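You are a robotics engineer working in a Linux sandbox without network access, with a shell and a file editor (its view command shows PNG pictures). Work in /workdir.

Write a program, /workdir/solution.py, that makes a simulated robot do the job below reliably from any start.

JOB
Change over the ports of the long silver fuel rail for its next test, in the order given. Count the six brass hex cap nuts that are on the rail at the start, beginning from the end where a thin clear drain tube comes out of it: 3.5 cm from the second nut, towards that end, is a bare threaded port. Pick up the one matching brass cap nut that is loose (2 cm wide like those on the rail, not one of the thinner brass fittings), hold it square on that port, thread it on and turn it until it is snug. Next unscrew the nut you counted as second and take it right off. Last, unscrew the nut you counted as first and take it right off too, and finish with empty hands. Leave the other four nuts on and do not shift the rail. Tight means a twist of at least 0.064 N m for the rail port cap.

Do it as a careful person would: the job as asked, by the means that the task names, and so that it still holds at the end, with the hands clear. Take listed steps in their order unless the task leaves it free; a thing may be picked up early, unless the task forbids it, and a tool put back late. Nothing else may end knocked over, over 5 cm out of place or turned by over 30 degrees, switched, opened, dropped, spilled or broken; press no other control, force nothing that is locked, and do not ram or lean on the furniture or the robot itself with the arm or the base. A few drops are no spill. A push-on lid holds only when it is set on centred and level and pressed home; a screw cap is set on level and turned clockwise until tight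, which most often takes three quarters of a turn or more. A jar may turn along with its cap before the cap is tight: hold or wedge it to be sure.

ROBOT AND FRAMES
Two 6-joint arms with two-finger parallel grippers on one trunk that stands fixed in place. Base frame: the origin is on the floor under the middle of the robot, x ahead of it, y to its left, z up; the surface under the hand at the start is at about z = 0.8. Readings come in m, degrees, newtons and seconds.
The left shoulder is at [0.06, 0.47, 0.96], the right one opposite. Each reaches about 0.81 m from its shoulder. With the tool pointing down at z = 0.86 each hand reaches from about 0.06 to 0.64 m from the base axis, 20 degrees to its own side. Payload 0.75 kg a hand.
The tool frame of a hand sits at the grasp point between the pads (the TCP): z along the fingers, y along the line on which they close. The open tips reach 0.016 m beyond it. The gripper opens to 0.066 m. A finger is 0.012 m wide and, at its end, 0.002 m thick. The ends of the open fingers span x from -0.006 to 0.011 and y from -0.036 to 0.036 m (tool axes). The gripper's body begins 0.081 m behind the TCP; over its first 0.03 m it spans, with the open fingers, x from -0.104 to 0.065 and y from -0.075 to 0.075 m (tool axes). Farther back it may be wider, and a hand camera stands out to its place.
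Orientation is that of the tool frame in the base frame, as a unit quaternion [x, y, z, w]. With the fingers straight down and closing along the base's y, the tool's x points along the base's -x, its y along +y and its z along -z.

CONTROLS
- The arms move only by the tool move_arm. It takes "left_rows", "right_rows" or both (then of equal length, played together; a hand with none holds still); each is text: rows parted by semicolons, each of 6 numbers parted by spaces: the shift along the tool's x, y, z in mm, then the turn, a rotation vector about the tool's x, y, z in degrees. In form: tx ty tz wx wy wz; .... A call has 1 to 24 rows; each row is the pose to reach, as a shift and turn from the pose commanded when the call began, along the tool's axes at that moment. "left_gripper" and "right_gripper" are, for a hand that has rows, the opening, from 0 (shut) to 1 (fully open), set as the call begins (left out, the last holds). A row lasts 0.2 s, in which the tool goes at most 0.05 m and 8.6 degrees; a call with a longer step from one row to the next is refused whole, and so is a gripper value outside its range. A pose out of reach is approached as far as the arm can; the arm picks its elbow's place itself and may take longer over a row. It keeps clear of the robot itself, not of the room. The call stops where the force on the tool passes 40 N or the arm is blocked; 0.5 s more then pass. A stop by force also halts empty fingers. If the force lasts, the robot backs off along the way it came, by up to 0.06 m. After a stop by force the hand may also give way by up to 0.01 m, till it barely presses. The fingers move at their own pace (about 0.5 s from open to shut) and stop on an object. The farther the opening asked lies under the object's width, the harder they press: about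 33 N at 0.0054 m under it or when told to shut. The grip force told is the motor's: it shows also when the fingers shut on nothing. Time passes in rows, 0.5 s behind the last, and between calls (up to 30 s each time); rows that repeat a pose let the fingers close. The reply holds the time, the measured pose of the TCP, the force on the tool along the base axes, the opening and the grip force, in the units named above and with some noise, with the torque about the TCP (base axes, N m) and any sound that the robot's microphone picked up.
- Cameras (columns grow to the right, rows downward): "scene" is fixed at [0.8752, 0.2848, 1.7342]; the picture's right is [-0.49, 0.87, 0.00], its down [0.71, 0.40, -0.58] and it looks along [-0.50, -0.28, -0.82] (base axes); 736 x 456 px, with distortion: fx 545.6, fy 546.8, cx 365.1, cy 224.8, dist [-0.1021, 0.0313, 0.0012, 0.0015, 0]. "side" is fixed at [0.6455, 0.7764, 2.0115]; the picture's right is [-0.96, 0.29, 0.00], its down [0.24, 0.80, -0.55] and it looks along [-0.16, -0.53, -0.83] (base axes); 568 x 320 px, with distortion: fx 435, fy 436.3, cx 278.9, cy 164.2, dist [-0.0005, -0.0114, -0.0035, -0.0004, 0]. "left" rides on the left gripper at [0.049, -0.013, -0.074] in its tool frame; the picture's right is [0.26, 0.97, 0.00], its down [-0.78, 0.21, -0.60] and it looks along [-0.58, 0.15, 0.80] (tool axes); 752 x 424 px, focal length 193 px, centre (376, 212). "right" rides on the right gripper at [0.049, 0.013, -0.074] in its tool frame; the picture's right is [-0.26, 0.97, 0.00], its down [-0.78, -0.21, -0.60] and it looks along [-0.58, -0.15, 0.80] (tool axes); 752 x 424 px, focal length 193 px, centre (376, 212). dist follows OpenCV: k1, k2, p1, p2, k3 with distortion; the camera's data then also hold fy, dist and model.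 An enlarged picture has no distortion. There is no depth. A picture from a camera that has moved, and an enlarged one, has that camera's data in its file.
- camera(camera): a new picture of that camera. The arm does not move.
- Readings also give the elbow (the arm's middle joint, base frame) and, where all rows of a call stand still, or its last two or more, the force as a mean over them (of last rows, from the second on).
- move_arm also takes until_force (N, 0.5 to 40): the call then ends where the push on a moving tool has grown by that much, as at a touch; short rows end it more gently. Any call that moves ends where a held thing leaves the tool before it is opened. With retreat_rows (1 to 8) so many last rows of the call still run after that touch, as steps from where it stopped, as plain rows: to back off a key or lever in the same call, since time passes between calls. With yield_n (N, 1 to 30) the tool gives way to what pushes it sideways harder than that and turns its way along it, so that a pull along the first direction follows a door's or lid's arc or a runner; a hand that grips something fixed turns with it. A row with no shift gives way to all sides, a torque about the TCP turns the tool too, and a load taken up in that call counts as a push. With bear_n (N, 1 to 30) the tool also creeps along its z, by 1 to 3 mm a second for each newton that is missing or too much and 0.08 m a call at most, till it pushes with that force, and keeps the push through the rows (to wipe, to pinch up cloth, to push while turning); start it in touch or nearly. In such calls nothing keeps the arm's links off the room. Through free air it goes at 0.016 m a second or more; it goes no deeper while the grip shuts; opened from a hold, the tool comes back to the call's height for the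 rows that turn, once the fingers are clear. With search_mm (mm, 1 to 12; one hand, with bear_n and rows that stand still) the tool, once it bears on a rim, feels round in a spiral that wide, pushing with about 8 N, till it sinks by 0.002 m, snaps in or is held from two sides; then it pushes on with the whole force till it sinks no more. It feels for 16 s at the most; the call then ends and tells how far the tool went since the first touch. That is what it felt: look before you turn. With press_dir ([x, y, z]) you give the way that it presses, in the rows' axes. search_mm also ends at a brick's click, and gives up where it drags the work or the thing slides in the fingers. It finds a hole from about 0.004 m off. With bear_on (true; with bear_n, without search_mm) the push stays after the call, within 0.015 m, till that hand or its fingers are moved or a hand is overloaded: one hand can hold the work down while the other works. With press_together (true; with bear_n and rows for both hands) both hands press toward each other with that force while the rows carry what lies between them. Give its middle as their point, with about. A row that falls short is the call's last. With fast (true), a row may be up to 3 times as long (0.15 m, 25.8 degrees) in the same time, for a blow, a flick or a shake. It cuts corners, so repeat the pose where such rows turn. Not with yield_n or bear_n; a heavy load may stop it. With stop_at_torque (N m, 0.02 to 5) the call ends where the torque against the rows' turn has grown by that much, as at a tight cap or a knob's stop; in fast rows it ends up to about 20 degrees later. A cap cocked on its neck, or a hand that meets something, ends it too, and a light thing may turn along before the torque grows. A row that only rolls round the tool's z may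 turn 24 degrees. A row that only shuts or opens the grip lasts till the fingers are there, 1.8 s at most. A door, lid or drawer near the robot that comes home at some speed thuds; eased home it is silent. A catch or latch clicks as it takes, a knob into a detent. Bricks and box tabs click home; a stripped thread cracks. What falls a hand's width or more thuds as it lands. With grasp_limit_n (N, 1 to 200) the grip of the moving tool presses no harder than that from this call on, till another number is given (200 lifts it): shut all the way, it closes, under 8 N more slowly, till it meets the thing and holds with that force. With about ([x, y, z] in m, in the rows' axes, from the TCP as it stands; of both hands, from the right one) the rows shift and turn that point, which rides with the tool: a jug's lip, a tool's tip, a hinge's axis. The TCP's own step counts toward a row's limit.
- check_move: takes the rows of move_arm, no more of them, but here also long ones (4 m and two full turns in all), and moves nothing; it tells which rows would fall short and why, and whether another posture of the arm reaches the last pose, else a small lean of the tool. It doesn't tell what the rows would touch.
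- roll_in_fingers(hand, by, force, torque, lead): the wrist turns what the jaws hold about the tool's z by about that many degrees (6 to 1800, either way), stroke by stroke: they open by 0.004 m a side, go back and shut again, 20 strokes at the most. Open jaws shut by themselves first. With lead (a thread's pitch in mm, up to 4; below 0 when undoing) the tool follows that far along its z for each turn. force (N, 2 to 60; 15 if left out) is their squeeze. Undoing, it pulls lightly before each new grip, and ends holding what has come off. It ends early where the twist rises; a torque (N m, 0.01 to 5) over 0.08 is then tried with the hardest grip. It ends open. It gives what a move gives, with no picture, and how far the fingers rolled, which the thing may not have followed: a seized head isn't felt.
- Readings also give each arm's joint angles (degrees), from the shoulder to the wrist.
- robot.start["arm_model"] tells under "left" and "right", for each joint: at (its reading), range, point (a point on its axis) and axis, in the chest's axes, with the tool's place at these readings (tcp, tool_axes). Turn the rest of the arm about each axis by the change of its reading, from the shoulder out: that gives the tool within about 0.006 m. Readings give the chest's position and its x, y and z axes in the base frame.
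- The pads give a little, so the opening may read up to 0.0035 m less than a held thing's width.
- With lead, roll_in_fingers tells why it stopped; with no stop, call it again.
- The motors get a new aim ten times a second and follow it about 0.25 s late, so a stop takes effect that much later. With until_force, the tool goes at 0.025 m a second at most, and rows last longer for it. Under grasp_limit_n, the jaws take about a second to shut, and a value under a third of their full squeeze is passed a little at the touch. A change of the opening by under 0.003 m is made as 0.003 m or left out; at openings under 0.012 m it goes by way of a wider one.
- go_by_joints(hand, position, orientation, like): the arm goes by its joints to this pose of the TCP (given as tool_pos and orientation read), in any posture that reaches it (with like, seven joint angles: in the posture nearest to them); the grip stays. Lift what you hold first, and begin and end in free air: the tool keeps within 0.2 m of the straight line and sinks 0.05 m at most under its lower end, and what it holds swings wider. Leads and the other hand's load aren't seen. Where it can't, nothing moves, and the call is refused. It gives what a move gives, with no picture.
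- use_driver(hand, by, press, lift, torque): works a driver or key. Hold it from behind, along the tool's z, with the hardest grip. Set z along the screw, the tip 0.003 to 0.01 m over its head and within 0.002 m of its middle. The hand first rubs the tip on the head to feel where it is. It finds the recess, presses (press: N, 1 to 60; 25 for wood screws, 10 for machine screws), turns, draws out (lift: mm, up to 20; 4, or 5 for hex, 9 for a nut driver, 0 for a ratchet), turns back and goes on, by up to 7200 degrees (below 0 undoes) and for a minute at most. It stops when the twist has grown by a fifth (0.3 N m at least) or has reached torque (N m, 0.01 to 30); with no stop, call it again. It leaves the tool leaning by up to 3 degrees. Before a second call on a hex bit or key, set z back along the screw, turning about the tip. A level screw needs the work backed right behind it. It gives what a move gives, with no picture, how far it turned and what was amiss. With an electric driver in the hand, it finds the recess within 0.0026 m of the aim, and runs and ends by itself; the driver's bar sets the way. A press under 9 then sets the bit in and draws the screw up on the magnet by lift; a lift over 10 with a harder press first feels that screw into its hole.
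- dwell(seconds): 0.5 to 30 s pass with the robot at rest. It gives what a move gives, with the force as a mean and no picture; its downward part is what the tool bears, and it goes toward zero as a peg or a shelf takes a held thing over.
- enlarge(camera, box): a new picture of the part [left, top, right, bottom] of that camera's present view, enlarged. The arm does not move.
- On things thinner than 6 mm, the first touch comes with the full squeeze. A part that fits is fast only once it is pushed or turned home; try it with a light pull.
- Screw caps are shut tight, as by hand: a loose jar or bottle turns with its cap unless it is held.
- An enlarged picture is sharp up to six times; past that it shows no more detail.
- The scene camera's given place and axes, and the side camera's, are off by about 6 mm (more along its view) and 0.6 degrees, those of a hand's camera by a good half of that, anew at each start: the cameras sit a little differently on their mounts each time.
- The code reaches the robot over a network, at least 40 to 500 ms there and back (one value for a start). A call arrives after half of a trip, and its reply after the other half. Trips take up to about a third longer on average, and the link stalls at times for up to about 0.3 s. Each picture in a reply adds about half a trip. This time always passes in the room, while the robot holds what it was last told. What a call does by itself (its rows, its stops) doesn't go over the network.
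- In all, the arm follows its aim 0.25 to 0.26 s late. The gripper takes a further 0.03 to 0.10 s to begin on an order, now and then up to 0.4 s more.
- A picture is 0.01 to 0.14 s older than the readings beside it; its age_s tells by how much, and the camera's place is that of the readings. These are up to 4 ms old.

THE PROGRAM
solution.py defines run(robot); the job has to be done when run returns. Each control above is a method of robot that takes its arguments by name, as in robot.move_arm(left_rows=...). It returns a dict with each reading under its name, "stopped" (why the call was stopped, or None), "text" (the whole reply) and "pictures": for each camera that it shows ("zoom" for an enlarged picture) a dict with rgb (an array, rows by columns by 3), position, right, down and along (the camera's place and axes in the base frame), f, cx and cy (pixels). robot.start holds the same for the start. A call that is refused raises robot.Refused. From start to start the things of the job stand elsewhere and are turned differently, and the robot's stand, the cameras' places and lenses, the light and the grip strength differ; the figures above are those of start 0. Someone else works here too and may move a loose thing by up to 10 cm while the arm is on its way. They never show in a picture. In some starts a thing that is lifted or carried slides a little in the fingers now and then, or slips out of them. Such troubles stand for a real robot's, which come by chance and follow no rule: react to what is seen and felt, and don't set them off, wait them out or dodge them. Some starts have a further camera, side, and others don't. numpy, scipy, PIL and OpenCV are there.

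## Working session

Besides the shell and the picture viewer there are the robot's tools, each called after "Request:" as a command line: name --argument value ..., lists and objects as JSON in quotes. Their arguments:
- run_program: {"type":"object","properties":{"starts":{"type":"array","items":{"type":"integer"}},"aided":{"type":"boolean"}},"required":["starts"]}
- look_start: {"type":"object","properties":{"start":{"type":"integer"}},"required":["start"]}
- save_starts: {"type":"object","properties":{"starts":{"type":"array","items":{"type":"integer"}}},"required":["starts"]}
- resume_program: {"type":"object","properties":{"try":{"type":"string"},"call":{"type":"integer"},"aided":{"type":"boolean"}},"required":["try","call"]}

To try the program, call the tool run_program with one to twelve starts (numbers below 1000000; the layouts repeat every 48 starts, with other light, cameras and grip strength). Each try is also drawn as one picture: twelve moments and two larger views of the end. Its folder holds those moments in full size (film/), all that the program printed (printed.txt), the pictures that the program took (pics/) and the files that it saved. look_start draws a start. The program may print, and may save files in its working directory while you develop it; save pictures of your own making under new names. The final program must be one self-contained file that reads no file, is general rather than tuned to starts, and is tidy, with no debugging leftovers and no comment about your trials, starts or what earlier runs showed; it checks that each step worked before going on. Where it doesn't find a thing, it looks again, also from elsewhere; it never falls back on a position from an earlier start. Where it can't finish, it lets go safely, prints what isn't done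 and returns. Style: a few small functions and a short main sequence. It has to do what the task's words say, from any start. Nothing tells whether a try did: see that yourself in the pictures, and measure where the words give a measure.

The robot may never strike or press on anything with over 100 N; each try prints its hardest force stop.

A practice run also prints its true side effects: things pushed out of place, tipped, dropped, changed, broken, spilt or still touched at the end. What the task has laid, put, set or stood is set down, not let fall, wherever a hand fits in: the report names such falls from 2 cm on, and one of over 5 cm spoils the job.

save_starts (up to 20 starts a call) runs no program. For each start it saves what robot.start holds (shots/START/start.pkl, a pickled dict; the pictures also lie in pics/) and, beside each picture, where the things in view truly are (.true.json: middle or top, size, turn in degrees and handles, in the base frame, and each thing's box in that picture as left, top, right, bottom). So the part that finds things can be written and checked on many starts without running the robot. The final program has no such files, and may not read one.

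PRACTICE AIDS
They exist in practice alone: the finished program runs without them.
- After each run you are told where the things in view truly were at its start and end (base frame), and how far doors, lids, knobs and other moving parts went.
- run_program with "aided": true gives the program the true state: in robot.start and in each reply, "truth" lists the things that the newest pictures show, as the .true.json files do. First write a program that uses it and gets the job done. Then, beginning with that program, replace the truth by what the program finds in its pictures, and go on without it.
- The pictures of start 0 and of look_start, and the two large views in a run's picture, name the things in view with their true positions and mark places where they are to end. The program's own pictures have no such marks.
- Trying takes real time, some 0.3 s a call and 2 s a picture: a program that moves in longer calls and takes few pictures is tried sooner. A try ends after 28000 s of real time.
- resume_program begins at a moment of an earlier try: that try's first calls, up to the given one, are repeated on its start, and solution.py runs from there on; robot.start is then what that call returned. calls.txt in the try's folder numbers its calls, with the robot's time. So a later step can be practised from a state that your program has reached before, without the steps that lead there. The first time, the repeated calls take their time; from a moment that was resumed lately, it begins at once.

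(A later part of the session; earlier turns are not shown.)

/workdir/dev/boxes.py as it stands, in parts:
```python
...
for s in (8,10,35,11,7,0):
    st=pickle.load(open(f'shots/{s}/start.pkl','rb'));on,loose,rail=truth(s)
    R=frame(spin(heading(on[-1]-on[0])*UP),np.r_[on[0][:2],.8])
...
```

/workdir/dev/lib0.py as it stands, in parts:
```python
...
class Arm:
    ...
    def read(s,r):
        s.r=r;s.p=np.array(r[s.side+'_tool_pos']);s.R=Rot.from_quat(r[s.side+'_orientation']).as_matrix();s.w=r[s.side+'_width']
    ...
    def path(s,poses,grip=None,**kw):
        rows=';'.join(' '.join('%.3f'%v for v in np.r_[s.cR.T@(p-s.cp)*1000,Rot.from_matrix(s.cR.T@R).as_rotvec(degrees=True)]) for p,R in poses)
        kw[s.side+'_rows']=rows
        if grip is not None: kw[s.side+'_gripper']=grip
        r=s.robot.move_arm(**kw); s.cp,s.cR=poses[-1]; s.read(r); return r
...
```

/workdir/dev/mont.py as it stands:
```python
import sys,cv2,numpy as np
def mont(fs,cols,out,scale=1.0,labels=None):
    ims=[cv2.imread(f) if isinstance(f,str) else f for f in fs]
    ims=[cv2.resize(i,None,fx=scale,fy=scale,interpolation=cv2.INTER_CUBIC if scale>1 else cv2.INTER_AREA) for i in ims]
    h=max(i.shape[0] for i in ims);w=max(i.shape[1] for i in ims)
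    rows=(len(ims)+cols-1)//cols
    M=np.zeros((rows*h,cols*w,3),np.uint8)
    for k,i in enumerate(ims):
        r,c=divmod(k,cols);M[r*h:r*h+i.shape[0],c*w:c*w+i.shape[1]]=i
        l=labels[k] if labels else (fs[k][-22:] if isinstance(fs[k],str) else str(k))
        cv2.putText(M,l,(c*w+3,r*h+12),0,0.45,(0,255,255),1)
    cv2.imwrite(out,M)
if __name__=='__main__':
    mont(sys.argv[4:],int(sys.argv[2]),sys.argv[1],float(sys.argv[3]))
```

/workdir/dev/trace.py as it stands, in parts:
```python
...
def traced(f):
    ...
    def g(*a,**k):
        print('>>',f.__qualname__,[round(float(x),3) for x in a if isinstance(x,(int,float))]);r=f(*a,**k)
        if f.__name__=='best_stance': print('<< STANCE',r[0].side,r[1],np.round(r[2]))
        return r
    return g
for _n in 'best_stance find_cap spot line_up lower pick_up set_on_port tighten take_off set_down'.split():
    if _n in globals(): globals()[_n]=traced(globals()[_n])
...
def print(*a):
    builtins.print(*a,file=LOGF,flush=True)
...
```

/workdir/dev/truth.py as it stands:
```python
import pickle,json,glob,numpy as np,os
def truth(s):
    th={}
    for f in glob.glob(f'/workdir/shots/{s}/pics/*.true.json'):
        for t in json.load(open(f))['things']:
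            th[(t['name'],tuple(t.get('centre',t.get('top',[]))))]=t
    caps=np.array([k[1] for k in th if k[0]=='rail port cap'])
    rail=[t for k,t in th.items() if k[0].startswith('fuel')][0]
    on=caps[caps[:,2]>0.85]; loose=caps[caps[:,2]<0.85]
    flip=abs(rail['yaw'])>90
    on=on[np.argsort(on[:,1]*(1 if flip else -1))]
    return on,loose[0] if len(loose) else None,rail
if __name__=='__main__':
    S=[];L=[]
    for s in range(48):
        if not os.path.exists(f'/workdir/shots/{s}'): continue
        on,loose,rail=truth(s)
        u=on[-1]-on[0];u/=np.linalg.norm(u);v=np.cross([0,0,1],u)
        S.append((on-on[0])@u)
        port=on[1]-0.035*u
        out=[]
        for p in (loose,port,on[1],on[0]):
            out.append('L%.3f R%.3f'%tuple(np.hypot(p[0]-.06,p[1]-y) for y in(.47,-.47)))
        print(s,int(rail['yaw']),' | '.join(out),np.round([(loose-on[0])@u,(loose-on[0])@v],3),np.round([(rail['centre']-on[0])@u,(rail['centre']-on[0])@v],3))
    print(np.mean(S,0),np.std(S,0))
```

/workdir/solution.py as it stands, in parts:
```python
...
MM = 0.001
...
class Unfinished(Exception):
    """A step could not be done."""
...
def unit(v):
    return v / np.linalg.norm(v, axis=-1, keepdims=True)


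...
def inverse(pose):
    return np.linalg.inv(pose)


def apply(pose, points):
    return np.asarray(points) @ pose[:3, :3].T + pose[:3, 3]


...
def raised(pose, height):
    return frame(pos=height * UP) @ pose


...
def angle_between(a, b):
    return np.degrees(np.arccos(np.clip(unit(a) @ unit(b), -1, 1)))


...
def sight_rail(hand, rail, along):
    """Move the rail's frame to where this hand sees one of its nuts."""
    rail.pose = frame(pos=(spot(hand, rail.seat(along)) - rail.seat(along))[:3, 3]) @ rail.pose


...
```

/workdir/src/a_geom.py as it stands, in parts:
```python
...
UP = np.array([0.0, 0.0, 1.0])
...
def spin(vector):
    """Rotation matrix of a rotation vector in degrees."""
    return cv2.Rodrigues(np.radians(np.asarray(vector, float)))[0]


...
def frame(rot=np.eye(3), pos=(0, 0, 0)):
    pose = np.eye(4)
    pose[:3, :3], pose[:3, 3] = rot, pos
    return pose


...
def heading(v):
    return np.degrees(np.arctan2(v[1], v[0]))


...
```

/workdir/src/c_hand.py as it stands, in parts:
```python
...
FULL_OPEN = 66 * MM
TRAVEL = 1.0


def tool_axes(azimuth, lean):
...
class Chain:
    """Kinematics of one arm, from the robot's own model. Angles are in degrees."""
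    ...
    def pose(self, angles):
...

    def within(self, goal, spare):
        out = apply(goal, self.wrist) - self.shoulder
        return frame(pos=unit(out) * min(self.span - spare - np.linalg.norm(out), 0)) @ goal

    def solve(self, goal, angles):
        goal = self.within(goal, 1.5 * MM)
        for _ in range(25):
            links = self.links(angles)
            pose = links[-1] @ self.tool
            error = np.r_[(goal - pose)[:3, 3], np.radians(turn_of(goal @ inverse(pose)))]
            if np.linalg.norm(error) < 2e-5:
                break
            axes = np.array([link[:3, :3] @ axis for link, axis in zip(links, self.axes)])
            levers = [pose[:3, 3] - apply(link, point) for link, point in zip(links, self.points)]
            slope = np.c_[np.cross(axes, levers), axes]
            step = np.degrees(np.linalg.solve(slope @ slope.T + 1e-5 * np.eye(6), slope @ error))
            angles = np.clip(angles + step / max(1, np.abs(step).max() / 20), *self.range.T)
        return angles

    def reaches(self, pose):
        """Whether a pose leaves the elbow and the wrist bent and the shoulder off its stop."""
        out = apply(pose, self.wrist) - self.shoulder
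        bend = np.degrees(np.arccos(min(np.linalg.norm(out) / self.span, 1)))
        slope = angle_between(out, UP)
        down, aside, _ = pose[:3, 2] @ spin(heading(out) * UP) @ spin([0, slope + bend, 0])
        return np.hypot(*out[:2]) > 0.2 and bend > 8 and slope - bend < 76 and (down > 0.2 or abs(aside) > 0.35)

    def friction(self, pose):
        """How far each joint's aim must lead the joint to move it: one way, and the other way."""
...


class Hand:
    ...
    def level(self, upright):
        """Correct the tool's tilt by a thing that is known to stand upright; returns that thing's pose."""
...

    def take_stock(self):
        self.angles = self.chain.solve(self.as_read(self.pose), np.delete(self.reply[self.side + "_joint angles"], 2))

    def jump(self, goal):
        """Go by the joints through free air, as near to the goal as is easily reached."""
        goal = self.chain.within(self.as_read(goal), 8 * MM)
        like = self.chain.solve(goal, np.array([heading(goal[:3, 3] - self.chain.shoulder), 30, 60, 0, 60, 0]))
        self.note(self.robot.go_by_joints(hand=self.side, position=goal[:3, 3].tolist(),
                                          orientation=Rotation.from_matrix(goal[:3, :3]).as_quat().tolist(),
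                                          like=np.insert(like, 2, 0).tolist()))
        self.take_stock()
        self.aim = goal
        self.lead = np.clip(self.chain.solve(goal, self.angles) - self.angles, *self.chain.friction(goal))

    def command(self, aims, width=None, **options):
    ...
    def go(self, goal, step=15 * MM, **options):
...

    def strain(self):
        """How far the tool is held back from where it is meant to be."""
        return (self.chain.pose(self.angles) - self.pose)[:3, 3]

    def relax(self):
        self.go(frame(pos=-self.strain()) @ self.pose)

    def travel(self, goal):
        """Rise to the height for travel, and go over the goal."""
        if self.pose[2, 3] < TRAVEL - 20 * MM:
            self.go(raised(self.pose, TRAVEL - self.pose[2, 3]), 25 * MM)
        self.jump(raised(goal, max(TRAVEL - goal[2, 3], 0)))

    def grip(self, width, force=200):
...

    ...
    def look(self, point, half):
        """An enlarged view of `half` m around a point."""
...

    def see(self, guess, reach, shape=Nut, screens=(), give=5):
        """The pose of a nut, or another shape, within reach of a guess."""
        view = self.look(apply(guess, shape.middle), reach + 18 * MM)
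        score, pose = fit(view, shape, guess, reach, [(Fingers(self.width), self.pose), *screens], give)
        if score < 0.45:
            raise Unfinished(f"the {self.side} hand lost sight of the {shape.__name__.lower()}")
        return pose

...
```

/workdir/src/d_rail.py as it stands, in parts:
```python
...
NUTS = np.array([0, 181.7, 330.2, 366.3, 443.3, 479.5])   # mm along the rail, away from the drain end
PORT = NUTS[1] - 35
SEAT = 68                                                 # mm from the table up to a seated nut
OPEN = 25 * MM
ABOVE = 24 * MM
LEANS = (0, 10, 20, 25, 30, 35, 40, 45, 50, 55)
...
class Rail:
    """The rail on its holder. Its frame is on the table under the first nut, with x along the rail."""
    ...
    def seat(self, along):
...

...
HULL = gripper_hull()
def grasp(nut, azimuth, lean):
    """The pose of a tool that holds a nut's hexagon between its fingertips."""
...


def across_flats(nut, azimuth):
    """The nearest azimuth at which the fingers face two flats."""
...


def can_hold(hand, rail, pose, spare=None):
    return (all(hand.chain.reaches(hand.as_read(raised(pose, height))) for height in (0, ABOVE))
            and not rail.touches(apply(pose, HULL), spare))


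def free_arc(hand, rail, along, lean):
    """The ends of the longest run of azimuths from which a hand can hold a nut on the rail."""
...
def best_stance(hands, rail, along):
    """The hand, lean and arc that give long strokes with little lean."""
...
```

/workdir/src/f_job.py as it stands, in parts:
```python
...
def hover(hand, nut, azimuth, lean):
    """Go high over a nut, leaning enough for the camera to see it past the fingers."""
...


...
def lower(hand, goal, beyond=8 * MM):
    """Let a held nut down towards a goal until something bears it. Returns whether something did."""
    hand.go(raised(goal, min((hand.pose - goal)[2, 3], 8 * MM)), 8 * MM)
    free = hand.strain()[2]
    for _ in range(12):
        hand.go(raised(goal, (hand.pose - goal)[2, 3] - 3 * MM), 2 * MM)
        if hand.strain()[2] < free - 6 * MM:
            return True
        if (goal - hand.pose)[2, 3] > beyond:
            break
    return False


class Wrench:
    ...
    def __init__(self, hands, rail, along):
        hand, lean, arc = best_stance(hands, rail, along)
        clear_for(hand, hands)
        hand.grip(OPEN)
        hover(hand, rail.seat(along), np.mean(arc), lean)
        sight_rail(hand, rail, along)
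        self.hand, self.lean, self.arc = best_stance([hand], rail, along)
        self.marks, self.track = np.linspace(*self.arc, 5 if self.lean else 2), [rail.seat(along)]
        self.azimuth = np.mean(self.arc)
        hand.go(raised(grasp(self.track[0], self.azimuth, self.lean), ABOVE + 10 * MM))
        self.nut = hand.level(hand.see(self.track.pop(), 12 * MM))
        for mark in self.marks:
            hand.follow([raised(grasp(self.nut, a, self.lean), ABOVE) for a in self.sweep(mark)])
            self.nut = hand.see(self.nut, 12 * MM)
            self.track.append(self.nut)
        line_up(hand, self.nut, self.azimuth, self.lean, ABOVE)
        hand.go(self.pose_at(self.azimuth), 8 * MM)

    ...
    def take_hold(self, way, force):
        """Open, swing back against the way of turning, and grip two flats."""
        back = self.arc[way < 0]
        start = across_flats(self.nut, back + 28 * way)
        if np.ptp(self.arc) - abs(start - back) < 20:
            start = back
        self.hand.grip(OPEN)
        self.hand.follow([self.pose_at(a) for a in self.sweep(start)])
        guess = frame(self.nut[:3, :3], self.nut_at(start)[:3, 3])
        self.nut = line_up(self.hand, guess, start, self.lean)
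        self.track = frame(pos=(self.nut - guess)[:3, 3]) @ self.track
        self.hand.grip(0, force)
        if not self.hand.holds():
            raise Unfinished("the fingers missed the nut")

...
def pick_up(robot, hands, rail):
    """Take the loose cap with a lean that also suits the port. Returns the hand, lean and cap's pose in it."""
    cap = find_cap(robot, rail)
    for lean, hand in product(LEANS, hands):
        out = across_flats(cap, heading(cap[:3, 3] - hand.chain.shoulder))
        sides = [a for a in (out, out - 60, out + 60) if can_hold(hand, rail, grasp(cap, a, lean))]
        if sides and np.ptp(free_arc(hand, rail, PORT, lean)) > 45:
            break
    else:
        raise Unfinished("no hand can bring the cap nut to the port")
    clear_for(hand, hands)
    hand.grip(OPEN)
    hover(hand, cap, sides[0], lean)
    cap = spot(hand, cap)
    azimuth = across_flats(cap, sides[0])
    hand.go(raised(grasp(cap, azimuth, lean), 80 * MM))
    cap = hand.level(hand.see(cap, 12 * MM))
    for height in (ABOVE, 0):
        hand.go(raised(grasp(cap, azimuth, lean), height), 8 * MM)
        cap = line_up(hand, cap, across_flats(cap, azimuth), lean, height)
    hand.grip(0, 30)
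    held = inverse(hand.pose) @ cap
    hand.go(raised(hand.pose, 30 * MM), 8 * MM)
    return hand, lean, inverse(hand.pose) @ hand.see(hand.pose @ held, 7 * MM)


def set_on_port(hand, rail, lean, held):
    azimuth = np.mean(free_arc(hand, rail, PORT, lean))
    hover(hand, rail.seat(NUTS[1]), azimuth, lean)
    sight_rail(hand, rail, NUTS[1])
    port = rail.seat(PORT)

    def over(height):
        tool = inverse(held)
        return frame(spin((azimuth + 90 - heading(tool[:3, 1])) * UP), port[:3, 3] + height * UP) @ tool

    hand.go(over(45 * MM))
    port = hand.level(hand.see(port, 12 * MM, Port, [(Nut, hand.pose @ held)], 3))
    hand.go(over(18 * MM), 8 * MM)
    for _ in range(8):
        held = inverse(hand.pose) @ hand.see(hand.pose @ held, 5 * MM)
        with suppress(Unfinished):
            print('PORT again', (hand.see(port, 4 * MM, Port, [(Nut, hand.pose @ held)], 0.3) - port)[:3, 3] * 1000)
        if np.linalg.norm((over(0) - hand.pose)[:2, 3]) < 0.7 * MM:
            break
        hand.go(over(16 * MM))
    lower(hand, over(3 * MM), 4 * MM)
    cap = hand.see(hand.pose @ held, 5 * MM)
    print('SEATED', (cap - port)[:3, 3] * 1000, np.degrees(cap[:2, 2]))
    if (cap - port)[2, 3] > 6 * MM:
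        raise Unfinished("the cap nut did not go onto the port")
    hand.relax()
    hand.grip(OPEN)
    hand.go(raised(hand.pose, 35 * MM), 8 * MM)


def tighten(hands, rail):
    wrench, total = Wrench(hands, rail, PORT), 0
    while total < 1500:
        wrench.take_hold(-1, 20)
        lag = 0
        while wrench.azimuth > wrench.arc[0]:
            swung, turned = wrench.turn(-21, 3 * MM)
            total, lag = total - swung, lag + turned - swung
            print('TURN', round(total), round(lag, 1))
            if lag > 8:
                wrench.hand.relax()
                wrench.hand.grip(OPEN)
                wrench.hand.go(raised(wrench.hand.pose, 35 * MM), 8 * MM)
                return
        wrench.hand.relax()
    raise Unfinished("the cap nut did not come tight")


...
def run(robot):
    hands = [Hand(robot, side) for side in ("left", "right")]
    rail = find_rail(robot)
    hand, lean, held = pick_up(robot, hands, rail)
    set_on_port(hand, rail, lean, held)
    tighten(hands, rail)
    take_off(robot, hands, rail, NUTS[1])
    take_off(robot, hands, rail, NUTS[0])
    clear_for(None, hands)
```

```bash
cd /workdir; cat > dev/t3.py <<'EOF'
import sys,pickle,time,glob;sys.path.insert(0,'dev')
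for f in sorted(glob.glob('src/[a-d]_*.py')): exec(open(f).read().replace('bend > 8','bend > BEND[0]'))
from truth import truth
BEND=[8]
class H:
    def __init__(s,start,side): s.side=side;s.chain=Chain(start,side)
    def as_read(s,p): return p
for s in map(int,sys.argv[1:]):
    start=pickle.load(open(f'shots/{s}/start.pkl','rb'));on,loose,_=truth(s)
    rail=Rail(frame(spin(heading(on[-1]-on[0])*UP),np.r_[on[0][:2],.8]))
    hs=[H(start,k) for k in('left','right')]
    out=[]
    for name,al in (('port',PORT),('n2',NUTS[1]),('n1',0)):
        o=name+' d%.3f'%min(np.linalg.norm((rail.seat(al)[:3,3]-h.chain.shoulder)[:2]) for h in hs)
        for b in (20,16):
            BEND[0]=b
            st=[(np.ptp(free_arc(h,rail,al,l)),h.side[0],l) for h in hs for l in LEANS+(60,)]
            a=max(st,key=lambda s:np.interp(s[0],[0,66,120,126],[0,130,135,150])-s[2]-(999 if s[0]==0 else 0))
            o+=' %s%2d:%3d'%(a[1],a[2],a[0])
        out.append(o)
    print('%2d'%s,' | '.join(out),flush=True)
EOF
(python3 dev/t3.py $(seq 0 17) > /tmp/a.txt &  python3 dev/t3.py $(seq 18 35) > /tmp/b.txt; wait); cat /tmp/a.txt /tmp/b.txt
```

```text
 0 port d0.626 l30: 84 l25: 84 | n2 d0.646 l45: 36 l25: 42 | n1 d0.554 l10:132 l 0:132
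 1 port d0.570 l20:132 l10:132 | n2 d0.545 l 0:132 l 0:132 | n1 d0.509 r 0:132 r 0:132
 2 port d0.532 l 0:132 l 0:132 | n2 d0.511 l 0:132 l 0:132 | n1 d0.613 r25: 84 r35:126
 3 port d0.562 r10:132 r10:132 | n2 d0.565 l20:132 l10:132 | n1 d0.456 r 0:132 r 0:132
 4 port d0.587 l25:126 l20:132 | n2 d0.561 l10:132 l10:132 | n1 d0.511 r 0:132 r 0:132
 5 port d0.545 l 0:132 l 0:132 | n2 d0.524 l 0:132 l 0:132 | n1 d0.644 l35: 78 l30: 78
 6 port d0.637 r30: 66 r25: 66 | n2 d0.626 l30: 84 l25: 84 | n1 d0.537 r 0:132 r 0:132
 7 port d0.538 l 0:132 l 0:132 | n2 d0.513 l 0:132 l 0:132 | n1 d0.539 r 0:132 r 0:132
 8 port d0.647 l35: 72 l30: 72 | n2 d0.672 r50: 66 r45: 66 | n1 d0.556 l10:132 l 0:132
 9 port d0.568 l20:132 l10:132 | n2 d0.544 l 0:132 l 0:132 | n1 d0.569 r20:132 r10:132
10 port d0.665 l50: 66 l45: 72 | n2 d0.643 r35: 78 r30: 78 | n1 d0.586 l25:126 l20:132
11 port d0.525 l 0:132 l 0:132 | n2 d0.500 l 0:132 l 0:132 | n1 d0.509 r 0:132 r 0:132
12 port d0.588 l20:108 l20:132 | n2 d0.562 l10:132 l10:132 | n1 d0.495 r 0:132 r 0:132
13 port d0.582 l25:132 l20:132 | n2 d0.560 l10:132 l 0:132 | n1 d0.576 r20:132 r10:126
14 port d0.642 l35: 78 l30: 78 | n2 d0.664 r50: 66 r45: 72 | n1 d0.562 l10:132 l10:132
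15 port d0.544 r 0:132 r 0:132 | n2 d0.551 l10:132 l 0:132 | n1 d0.435 r 0:132 r 0:132
16 port d0.603 r20: 78 r20:102 | n2 d0.584 r25:126 r20:132 | n1 d0.670 l45: 72 l40: 78
17 port d0.690 l50: 66 l45: 66 | n2 d0.711 r55: 53 r55: 66 | n1 d0.607 l20: 66 l30:126
18 port d0.631 r30: 78 r25: 78 | n2 d0.609 l25: 90 l35:126 | n1 d0.537 r 0:132 r 0:132
19 port d0.693 l50: 59 l50: 72 | n2 d0.714 r55: 30 r55: 48 | n1 d0.623 l25: 66 l25: 90
20 port d0.546 l 0:132 l 0:132 | n2 d0.521 l 0:132 l 0:132 | n1 d0.527 r 0:132 r 0:132
21 port d0.627 r30: 84 r25: 84 | n2 d0.617 l25: 78 l20: 78 | n1 d0.524 r 0:132 r 0:132
22 port d0.593 l20: 96 l25:132 | n2 d0.567 l20:132 l10:132 | n1 d0.515 r 0:132 r 0:132
23 port d0.612 l25: 84 r35:126 | n2 d0.586 l25:126 l20:132 | n1 d0.510 r 0:132 r 0:132
24 port d0.594 r35:132 r25:132 | n2 d0.581 l25:132 l20:132 | n1 d0.494 r 0:132 r 0:132
25 port d0.616 l25: 78 l20: 78 | n2 d0.591 l30:126 l20:126 | n1 d0.560 r10:132 r 0:132
26 port d0.465 l 0:132 l 0:132 | n2 d0.440 l 0:132 l 0:132 | n1 d0.550 r10:132 r 0:132
27 port d0.664 l40: 66 l35: 66 | n2 d0.652 r35: 66 r30: 66 | n1 d0.571 l20:132 l10:132
28 port d0.698 l50: 53 l50: 72 | n2 d0.681 r50: 72 r45: 78 | n1 d0.609 l25: 90 l35:126
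29 port d0.614 l25: 84 l35:126 | n2 d0.635 l25: 36 l25: 66 | n1 d0.540 l 0:132 l 0:132
30 port d0.637 r30: 66 r25: 66 | n2 d0.628 l30: 78 l25: 84 | n1 d0.544 r 0:132 r 0:132
31 port d0.532 l 0:132 l 0:132 | n2 d0.507 l 0:132 l 0:132 | n1 d0.521 r 0:132 r 0:132
32 port d0.565 l20:132 l10:132 | n2 d0.540 l 0:132 l 0:132 | n1 d0.552 r10:132 r 0:132
33 port d0.551 l10:132 l 0:132 | n2 d0.523 l 0:132 l 0:132 | n1 d0.485 r 0:132 r 0:132
34 port d0.618 l25: 72 l20: 72 | n2 d0.642 r55: 53 l25: 53 | n1 d0.535 l 0:132 l 0:132
35 port d0.560 l10:132 l 0:132 | n2 d0.533 l 0:132 l 0:132 | n1 d0.503 r 0:132 r 0:132
```

```bash
cd /workdir; ls shots/1/pics; python3 dev/mont.py dev/m.png 3 0.85 $(for s in 2 5 6 16 19 24 26 30 34; do ls shots/$s/pics/*scene.png; done)
```

```text
000_left.json
000_left.png
000_left.true.json
000_right.json
000_right.png
000_right.true.json
000_scene.json
000_scene.png
000_scene.true.json
000_side.json
000_side.png
000_side.true.json
```

View /workdir/dev/m.png

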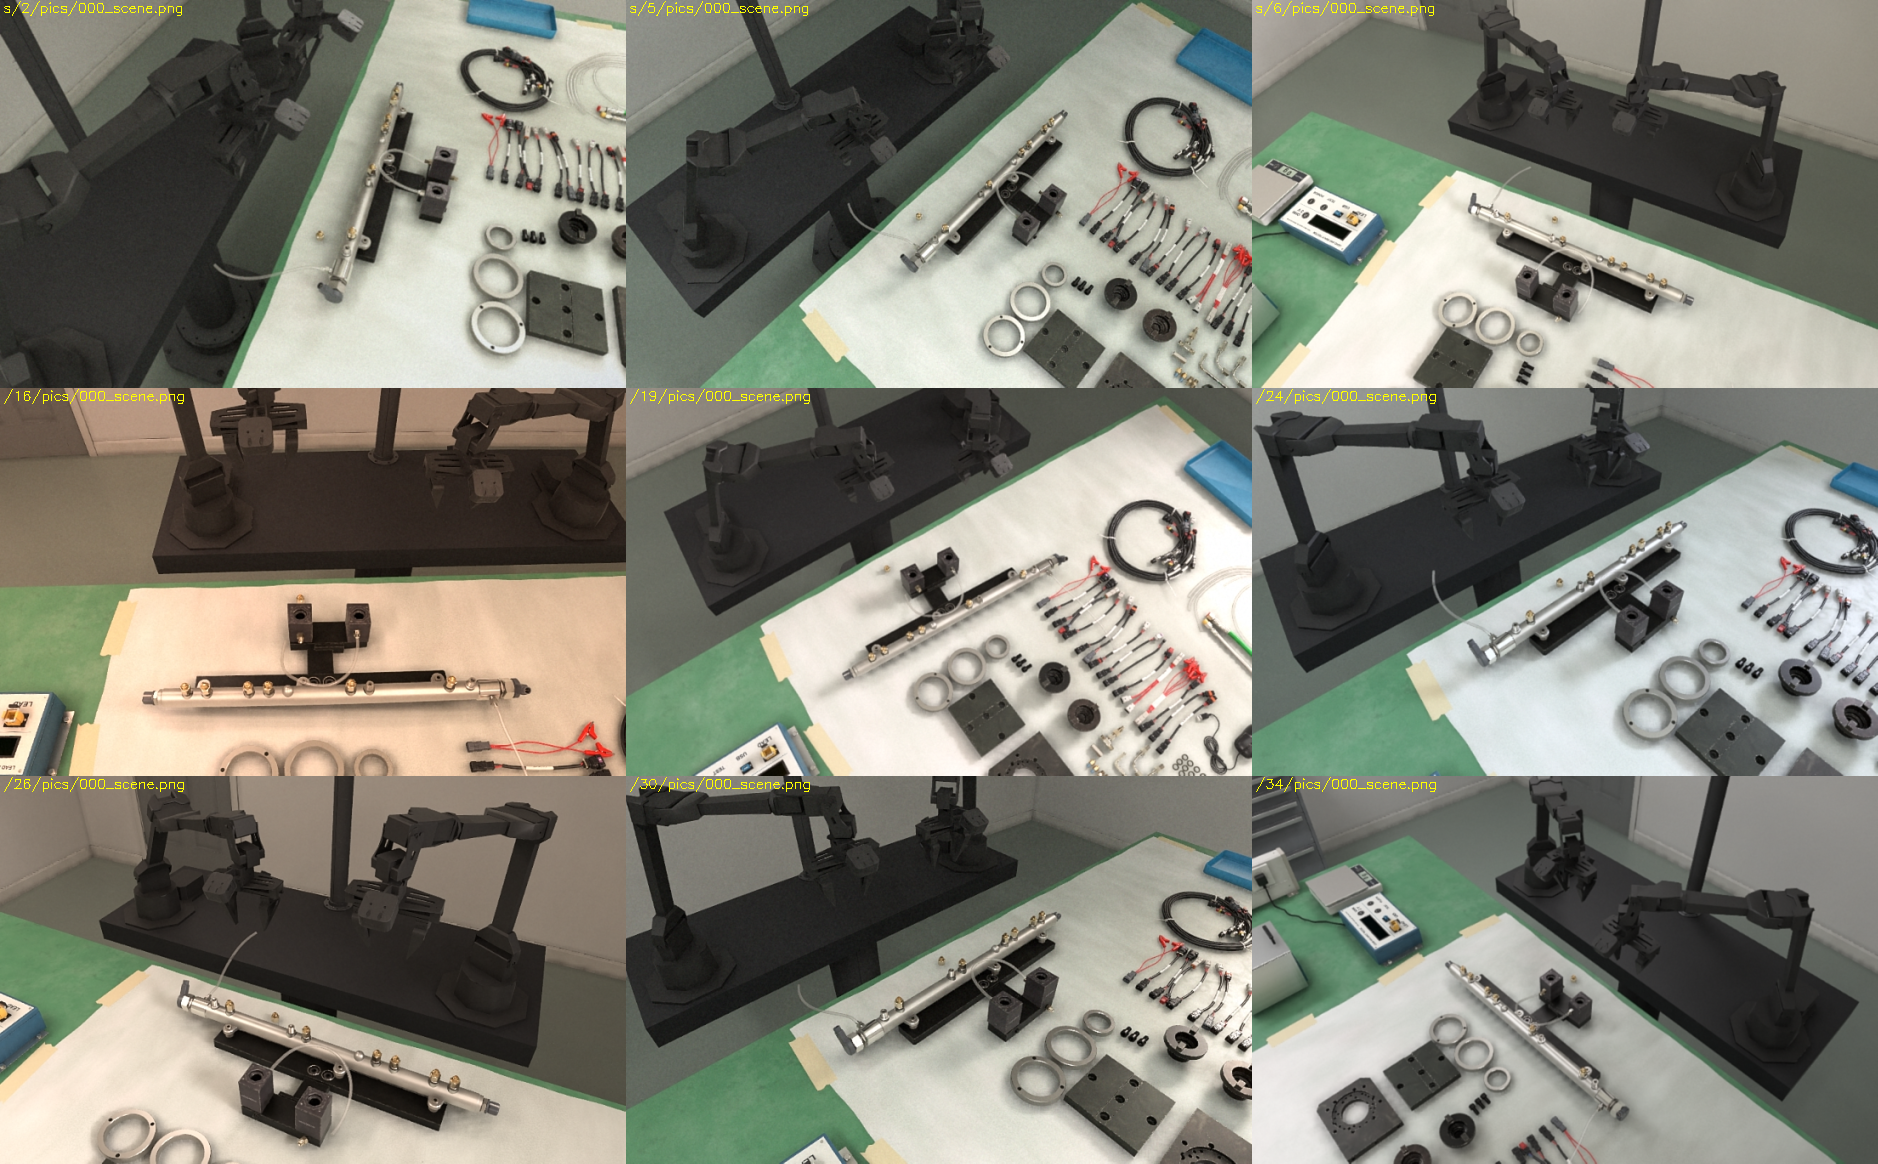

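```bash
cd /workdir; python3 - <<'EOF'
import re
def sub(f,a,b,n=1):
    s=open(f).read(); assert s.count(a)>=1,(f,a); open(f,'w').write(s.replace(a,b) if n==0 else s.replace(a,b,n))
f='src/c_hand.py'
sub(f,'''    def within(self, goal, spare):
        out = apply(goal, self.wrist) - self.shoulder
        return frame(pos=unit(out) * min(self.span - spare - np.linalg.norm(out), 0)) @ goal
''','''    def within(self, goal, bend):
        """The goal, drawn in until both long links lie `bend` off the line from shoulder to wrist."""
        out = apply(goal, self.wrist) - self.shoulder
        return frame(pos=unit(out) * min(self.span * np.cos(np.radians(bend)) - np.linalg.norm(out), 0)) @ goal
''')
sub(f,"goal = self.within(goal, 1.5 * MM)","goal = self.within(goal, 4)")
sub(f,"def reaches(self, pose):","def reaches(self, pose, least_bend):")
sub(f,"return np.hypot(*out[:2]) > 0.2 and bend > 8 and slope - bend < 76 and (down > 0.2 or abs(aside) > 0.35)",
"return (np.hypot(*out[:2]) > 0.2 and bend > least_bend and slope - bend < 76\n                and (down > 0.2 or abs(aside) > 0.35))")
sub(f,"TRAVEL = 1.0\n","TRAVEL = 1.0\nBEND = 20   # with a straighter elbow, the joints' friction reads as a force near the arm's limit\n")
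sub(f,"goal = self.chain.within(self.as_read(goal), 8 * MM)","goal = self.chain.within(self.as_read(goal), BEND)")
sub(f,'''    def take_stock(self):
        self.angles = self.chain.solve(self.as_read(self.pose), np.delete(self.reply[self.side + "_joint angles"], 2))
''','''    def take_stock(self, aim):
        """Start the reckoning of the joints afresh from the readings and the pose last commanded."""
        self.angles = self.chain.solve(self.as_read(self.pose), np.delete(self.reply[self.side + "_joint angles"], 2))
        self.lead = np.clip(self.chain.solve(aim, self.angles) - self.angles, *self.chain.friction(aim))
        self.aim, self.slack = aim, np.zeros(3)
''')
sub(f,'''        self.take_stock()
        self.aim = goal
        self.lead = np.clip(self.chain.solve(goal, self.angles) - self.angles, *self.chain.friction(goal))
''','''        self.take_stock(goal)
''')
sub(f,'''                self.take_stock()
                self.aim = self.chain.pose(self.angles + self.lead)
''','''                self.take_stock(self.as_read(self.pose))
                self.aim = self.chain.pose(self.angles + self.lead)
''')
sub(f,'''    def strain(self):
        """How far the tool is held back from where it is meant to be."""
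        return (self.chain.pose(self.angles) - self.pose)[:3, 3]

    def relax(self):
        self.go(frame(pos=-self.strain()) @ self.pose)
''','''    def shift(self, by, step=8 * MM):
        self.go(frame(pos=by) @ self.pose, step)

    def strain(self):
        """How far the tool is held back from where it is meant to be."""
        return (self.chain.pose(self.angles) - self.pose)[:3, 3] - self.slack

    def tare(self):
        """Take it that nothing holds the tool back now."""
        self.slack = self.slack + self.strain()

    def relax(self):
        self.shift(-self.strain())
''')
sub(f,"self.go(raised(self.pose, TRAVEL - self.pose[2, 3]), 25 * MM)","self.go(self.chain.within(raised(self.pose, TRAVEL - self.pose[2, 3]), BEND), 25 * MM)")
sub(f,'''    def see(self, guess, reach, shape=Nut, screens=(), give=5):
        """The pose of a nut, or another shape, within reach of a guess."""
        view = self.look(''','''    def see(self, guess, reach, shape=Nut, screens=(), give=5, view=None):
        """The pose of a nut, or another shape, within reach of a guess."""
        view = view or self.look(''')
f='src/d_rail.py'
s=open(f).read()
s=s[:s.index('def can_hold')]+'''def can_hold(hand, rail, pose, spare=None, bend=BEND):
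    return (all(hand.chain.reaches(hand.as_read(raised(pose, height)), bend) for height in (0, ABOVE))
            and not rail.touches(apply(pose, HULL), spare))


def free_arc(hand, rail, along, lean, bend):
    """The ends of the longest run of azimuths from which a hand can hold a nut on the rail."""
    nut, runs = rail.seat(along), [[]]
    for azimuth in heading(nut[:3, 3] - hand.chain.shoulder) + np.arange(-66, 67, 3):
        if can_hold(hand, rail, grasp(nut, azimuth, lean), along, bend):
            runs[-1].append(azimuth)
        else:
            runs.append([])
    run = max(runs, key=len) or [0]
    return run[0], run[-1]


def stances(hands, rail, along):
    """The hands, leans and arcs for turning a nut on the rail; long strokes with little lean come first."""
    for bend in (BEND, BEND - 3, BEND - 10):
        found = [(hand, lean, free_arc(hand, rail, along, lean, bend)) for hand in hands for lean in LEANS]
        found = [stance for stance in found if np.ptp(stance[2]) > 25]
        if found:
            return sorted(found, key=lambda s: s[1] - np.interp(np.ptp(s[2]), [0, 66, 120, 126], [0, 130, 135, 150]))
    raise Unfinished("no hand can turn the nut where the rail stands")

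'''
open(f,'w').write(s)
f='src/f_job.py'
sub(f,"best_stance(hands, rail, along)","stances(hands, rail, along)[0]")
sub(f,"best_stance([hand], rail, along)","stances([hand], rail, along)[0]")
sub(f,'''    free = hand.strain()[2]
''','''    hand.tare()
''')
sub(f,"< free - 6 * MM","< -6 * MM")
sub(f,'''        self.hand.grip(0, force)
''','''        self.hand.tare()
        self.hand.grip(0, force)
''')
s=open(f).read()
a=s.index('    for lean, hand in product(LEANS, hands):');b=s.index('    else:\n        raise Unfinished("no hand can bring')
s=s[:a]+'''    for hand, lean, arc in sorted(stances(hands, rail, PORT), key=lambda s: s[1] - min(np.ptp(s[2]), 50)):
        out = across_flats(cap, heading(cap[:3, 3] - hand.chain.shoulder))
        sides = [a for a in (out, out - 60, out + 60) if can_hold(hand, rail, grasp(cap, a, lean))]
        if sides:
            break
'''+s[b:]
s=s.replace("return hand, lean, inverse(hand.pose) @ hand.see(hand.pose @ held, 7 * MM)","return hand, lean, np.mean(arc), inverse(hand.pose) @ hand.see(hand.pose @ held, 7 * MM)")
a=s.index('def set_on_port');b=s.index('def tighten')
s=s[:a]+'''def set_on_port(hand, rail, lean, azimuth, held):
    hover(hand, rail.seat(NUTS[1]), azimuth, lean)
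    sight_rail(hand, rail, NUTS[1])
    port = rail.seat(PORT)

    def over(height):
        tool = inverse(held)
        return frame(spin((azimuth + 90 - heading(tool[:3, 1])) * UP), port[:3, 3] + height * UP) @ tool

    hand.go(over(45 * MM))
    port = hand.level(hand.see(port, 12 * MM, Port, [(Nut, hand.pose @ held)], 3))
    hand.go(over(22 * MM), 8 * MM)
    touches = 0
    for _ in range(40):
        view = hand.look(port[:3, 3] + 12 * MM * UP, 28 * MM)
        cap = hand.see(hand.pose @ held, 5 * MM, view=view)
        port = hand.see(port, 5 * MM, Port, [(Nut, cap)], 0.3, view)
        held, miss = inverse(hand.pose) @ cap, (cap - port)[:3, 3] / MM
        aside, height = np.hypot(*miss[:2]), miss[2]
        print('### SEAT', miss, np.degrees(cap[:2, 2]), np.degrees(port[:2, 2]), hand.strain() / MM)
        if height < 6 and aside < 2:
            break
        if angle_between(cap[:3, 2], UP) > 4:
            hand.go(over(18 * MM))
        elif height > 10.5:
            hand.tare()
            hand.shift(-np.r_[miss[:2], np.clip(height - (8.5 if aside < 0.8 else 11.5), 0, 3)] * MM)
        else:
            touches += 1
            stray = spin(137 * touches * UP)[0, :2] * min(0.06 * touches, 0.8)
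            hand.shift(np.r_[stray - miss[:2], -2.5 - hand.strain()[2] / MM] * MM)
    else:
        raise Unfinished("the cap nut did not go onto the port")
    hand.shift(np.array([0, 0, 3 - height]) * MM - hand.strain() * [1, 1, 0])
    hand.grip(OPEN)
    hand.shift(35 * MM * UP)


'''+s[b:]
s=s.replace('''    hand, lean, held = pick_up(robot, hands, rail)
    set_on_port(hand, rail, lean, held)''','''    hand, lean, azimuth, held = pick_up(robot, hands, rail)
    set_on_port(hand, rail, lean, azimuth, held)''')
open(f,'w').write(s)
f='dev/trace.py'
sub(f,"if f.__name__=='best_stance': print('<< STANCE',r[0].side,r[1],np.round(r[2]))","if f.__name__=='stances': print('<< STANCE',[(x[0].side,x[1],np.round(x[2])) for x in r[:2]])")
sub(f,"'best_stance find","'stances find")
EOF
cat src/[a-f]_*.py dev/trace.py > solution.py; python3 -m pyflakes solution.py 2>/dev/null | head; python3 -c "import ast;ast.parse(open('solution.py').read())"
```

```text
(no output)
```

Request:
run_program --starts '[15,28]' --aided true

```text
start 15: the program crashed; ended at 43 s after 47 calls; force stops 0; side effects: rail cap is still touched; picture: runs/014_start15/film.png
truly, at the start (base frame, m): fuel rail assembly middle [0.45, 0.045, 0.844], turned -179.0 degrees; rail port cap middle [0.364, 0.161, 0.879], turned -179.0 degrees; rail port cap middle [0.363, 0.197, 0.879], turned -179.0 degrees; rail port cap middle [0.374, -0.169, 0.879], turned -179.0 degrees; rail port cap middle [0.369, 0.012, 0.879], turned -179.0 degrees; rail port cap middle [0.361, 0.274, 0.879], turned -179.0 degrees; holder drain tube middle [0.427, 0.077, 0.845]; rail port cap middle [0.359, 0.31, 0.879], turned -179.0 degrees; rail port cap middle [0.3, 0.0, 0.811], turned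 -90.0 degrees; rail drain tube middle [0.205, -0.282, 0.841]; small centring ring middle [0.684, 0.121, 0.807], turned -90.0 degrees; drilled centring ring middle [0.689, -0.095, 0.807], turned -90.0 degrees; two-clip lead housing middle [0.651, 0.316, 0.808], turned -179.0 degrees; large centring ring middle [0.683, 0.018, 0.807], turned -90.0 degrees
truly, at the end (base frame, m): fuel rail assembly middle [0.45, 0.045, 0.844], turned -179.0 degrees; rail port cap middle [0.371, -0.023, 0.893], turned -109.0 degrees; rail port cap middle [0.369, 0.012, 0.879], turned -179.0 degrees; holder drain tube middle [0.427, 0.077, 0.845]; rail port cap middle [0.374, -0.169, 0.879], turned -179.0 degrees; rail port cap middle [0.364, 0.161, 0.879], turned -179.0 degrees; rail port cap middle [0.363, 0.197, 0.879], turned -179.0 degrees; rail port cap middle [0.359, 0.31, 0.879], turned -179.0 degrees; rail port cap middle [0.361, 0.274, 0.879], turned -179.0 degrees; rail drain tube middle [0.205, -0.282, 0.841]; large centring ring middle [0.683, 0.018, 0.807], turned -90.0 degrees; drilled centring ring middle [0.689, -0.095, 0.807], turned -90.0 degrees; small centring ring middle [0.684, 0.121, 0.807], turned -90.0 degrees; crocodile clip middle [0.635, 0.527, 0.804], turned -90.0 degrees; clip jaw lever middle [0.635, 0.54, 0.804], turned to -0.0 degrees (shut 0.0, open 26.0); two-clip lead middle [0.655, 0.427, 0.802]
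truly, parts that move: clip jaw lever turns from 0 (shut) to 26 (open) degrees: -0 at the start, -0 to -0 on the way, -0 at the end; clip jaw lever turns from 0 (shut) to 26 (open) degrees: -0 at the start, -0 to -0 on the way, -0 at the end; socket latch button slides from 0 (shut) to 4 (open) mm: -0 at the start, -0 to -0 on the way, -0 at the end; test key slides from 0 (shut) to 2 (open) mm: -0 at the start, -0 to -0 on the way, -0 at the end; power key slides from 0 (shut) to 2 (open) mm: -0 at the start, -0 to -0 on the way, -0 at the end; clip jaw lever turns from 0 (shut) to 26 (open) degrees: -0 at the start, -0 to -0 on the way, -0 at the end
REAL 94 s
Traceback (most recent call last):
  File "solution.py", line 967, in run
    try: _run(Counted(robot))
         ~~~~^^^^^^^^^^^^^^^^
  File "solution.py", line 909, in run
    set_on_port(hand, rail, lean, azimuth, held)
    ~~~~~~~~~~~^^^^^^^^^^^^^^^^^^^^^^^^^^^^^^^^^
  File "solution.py", line 953, in g
    print('>>',f.__qualname__,[round(float(x),3) for x in a if isinstance(x,(int,float))]);r=f(*a,**k)
                                                                                             ~^^^^^^^^
  File "solution.py", line 829, in set_on_port
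    port = hand.see(port, 5 * MM, Port, [(Nut, cap)], 0.3, view)
  File "solution.py", line 485, in see
    raise Unfinished(f"the {self.side} hand lost sight of the {shape.__name__.lower()}")
<run_path>.Unfinished: the right hand lost sight of the port

start 28: the program crashed; ended at 16 s after 15 calls; force stops 0; side effects: none; picture: runs/014_start28/film.png
truly, at the start (base frame, m): fuel rail assembly middle [0.498, -0.061, 0.844], turned 0.0 degrees; rail port cap middle [0.35, -0.1, 0.811], turned -90.0 degrees; holder drain tube middle [0.521, -0.094, 0.845]; rail port cap middle [0.579, 0.151, 0.879], turned 0.0 degrees; rail port cap middle [0.581, -0.179, 0.879], turned 0.0 degrees; rail port cap middle [0.581, -0.215, 0.879], turned 0.0 degrees; rail port cap middle [0.58, -0.03, 0.879], turned 0.0 degrees; rail port cap middle [0.582, -0.292, 0.879], turned 0.0 degrees; rail port cap middle [0.582, -0.328, 0.879], turned 0.0 degrees
truly, at the end (base frame, m): fuel rail assembly middle [0.498, -0.061, 0.844], turned 0.0 degrees; rail port cap middle [0.35, -0.1, 0.811], turned -90.0 degrees; holder drain tube middle [0.521, -0.094, 0.845]; rail port cap middle [0.58, -0.03, 0.879], turned 0.0 degrees; rail port cap middle [0.581, -0.179, 0.879], turned 0.0 degrees; rail port cap middle [0.581, -0.215, 0.879], turned 0.0 degrees; rail port cap middle [0.582, -0.328, 0.879], turned 0.0 degrees; rail port cap middle [0.582, -0.292, 0.879], turned 0.0 degrees; rail port cap middle [0.579, 0.151, 0.879], turned 0.0 degrees; socket latch button middle [0.65, -0.615, 0.883], slid to -0.0 (shut 0.0, open 0.004); large centring ring middle [0.733, -0.082, 0.807], turned -90.0 degrees; small centring ring middle [0.734, 0.021, 0.807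], turned -90.0 degrees; test key middle [0.658, -0.739, 0.863], slid to -0.0 (shut 0.0, open 0.002)
truly, parts that move: clip jaw lever turns from 0 (shut) to 26 (open) degrees: -0 at the start, -0 to -0 on the way, -0 at the end; clip jaw lever turns from 0 (shut) to 26 (open) degrees: -0 at the start, -0 to -0 on the way, -0 at the end; socket latch button slides from 0 (shut) to 4 (open) mm: -0 at the start, -0 to -0 on the way, -0 at the end; test key slides from 0 (shut) to 2 (open) mm: -0 at the start, -0 to -0 on the way, -0 at the end
REAL 20 s
Traceback (most recent call last):
  File "solution.py", line 967, in run
    try: _run(Counted(robot))
         ~~~~^^^^^^^^^^^^^^^^
  File "solution.py", line 908, in run
    hand, lean, azimuth, held = pick_up(robot, hands, rail)
                                ~~~~~~~^^^^^^^^^^^^^^^^^^^^
  File "solution.py", line 953, in g
    print('>>',f.__qualname__,[round(float(x),3) for x in a if isinstance(x,(int,float))]);r=f(*a,**k)
                                                                                             ~^^^^^^^^
  File "solution.py", line 800, in pick_up
    cap = spot(hand, cap)
  File "solution.py", line 953, in g
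    print('>>',f.__qualname__,[round(float(x),3) for x in a if isinstance(x,(int,float))]);r=f(*a,**k)
                                                                                             ~^^^^^^^^
  File "solution.py", line 667, in spot
    raise Unfinished(f"the {hand.side} hand does not see the nut")
<run_path>.Unfinished: the left hand does not see the nut
```

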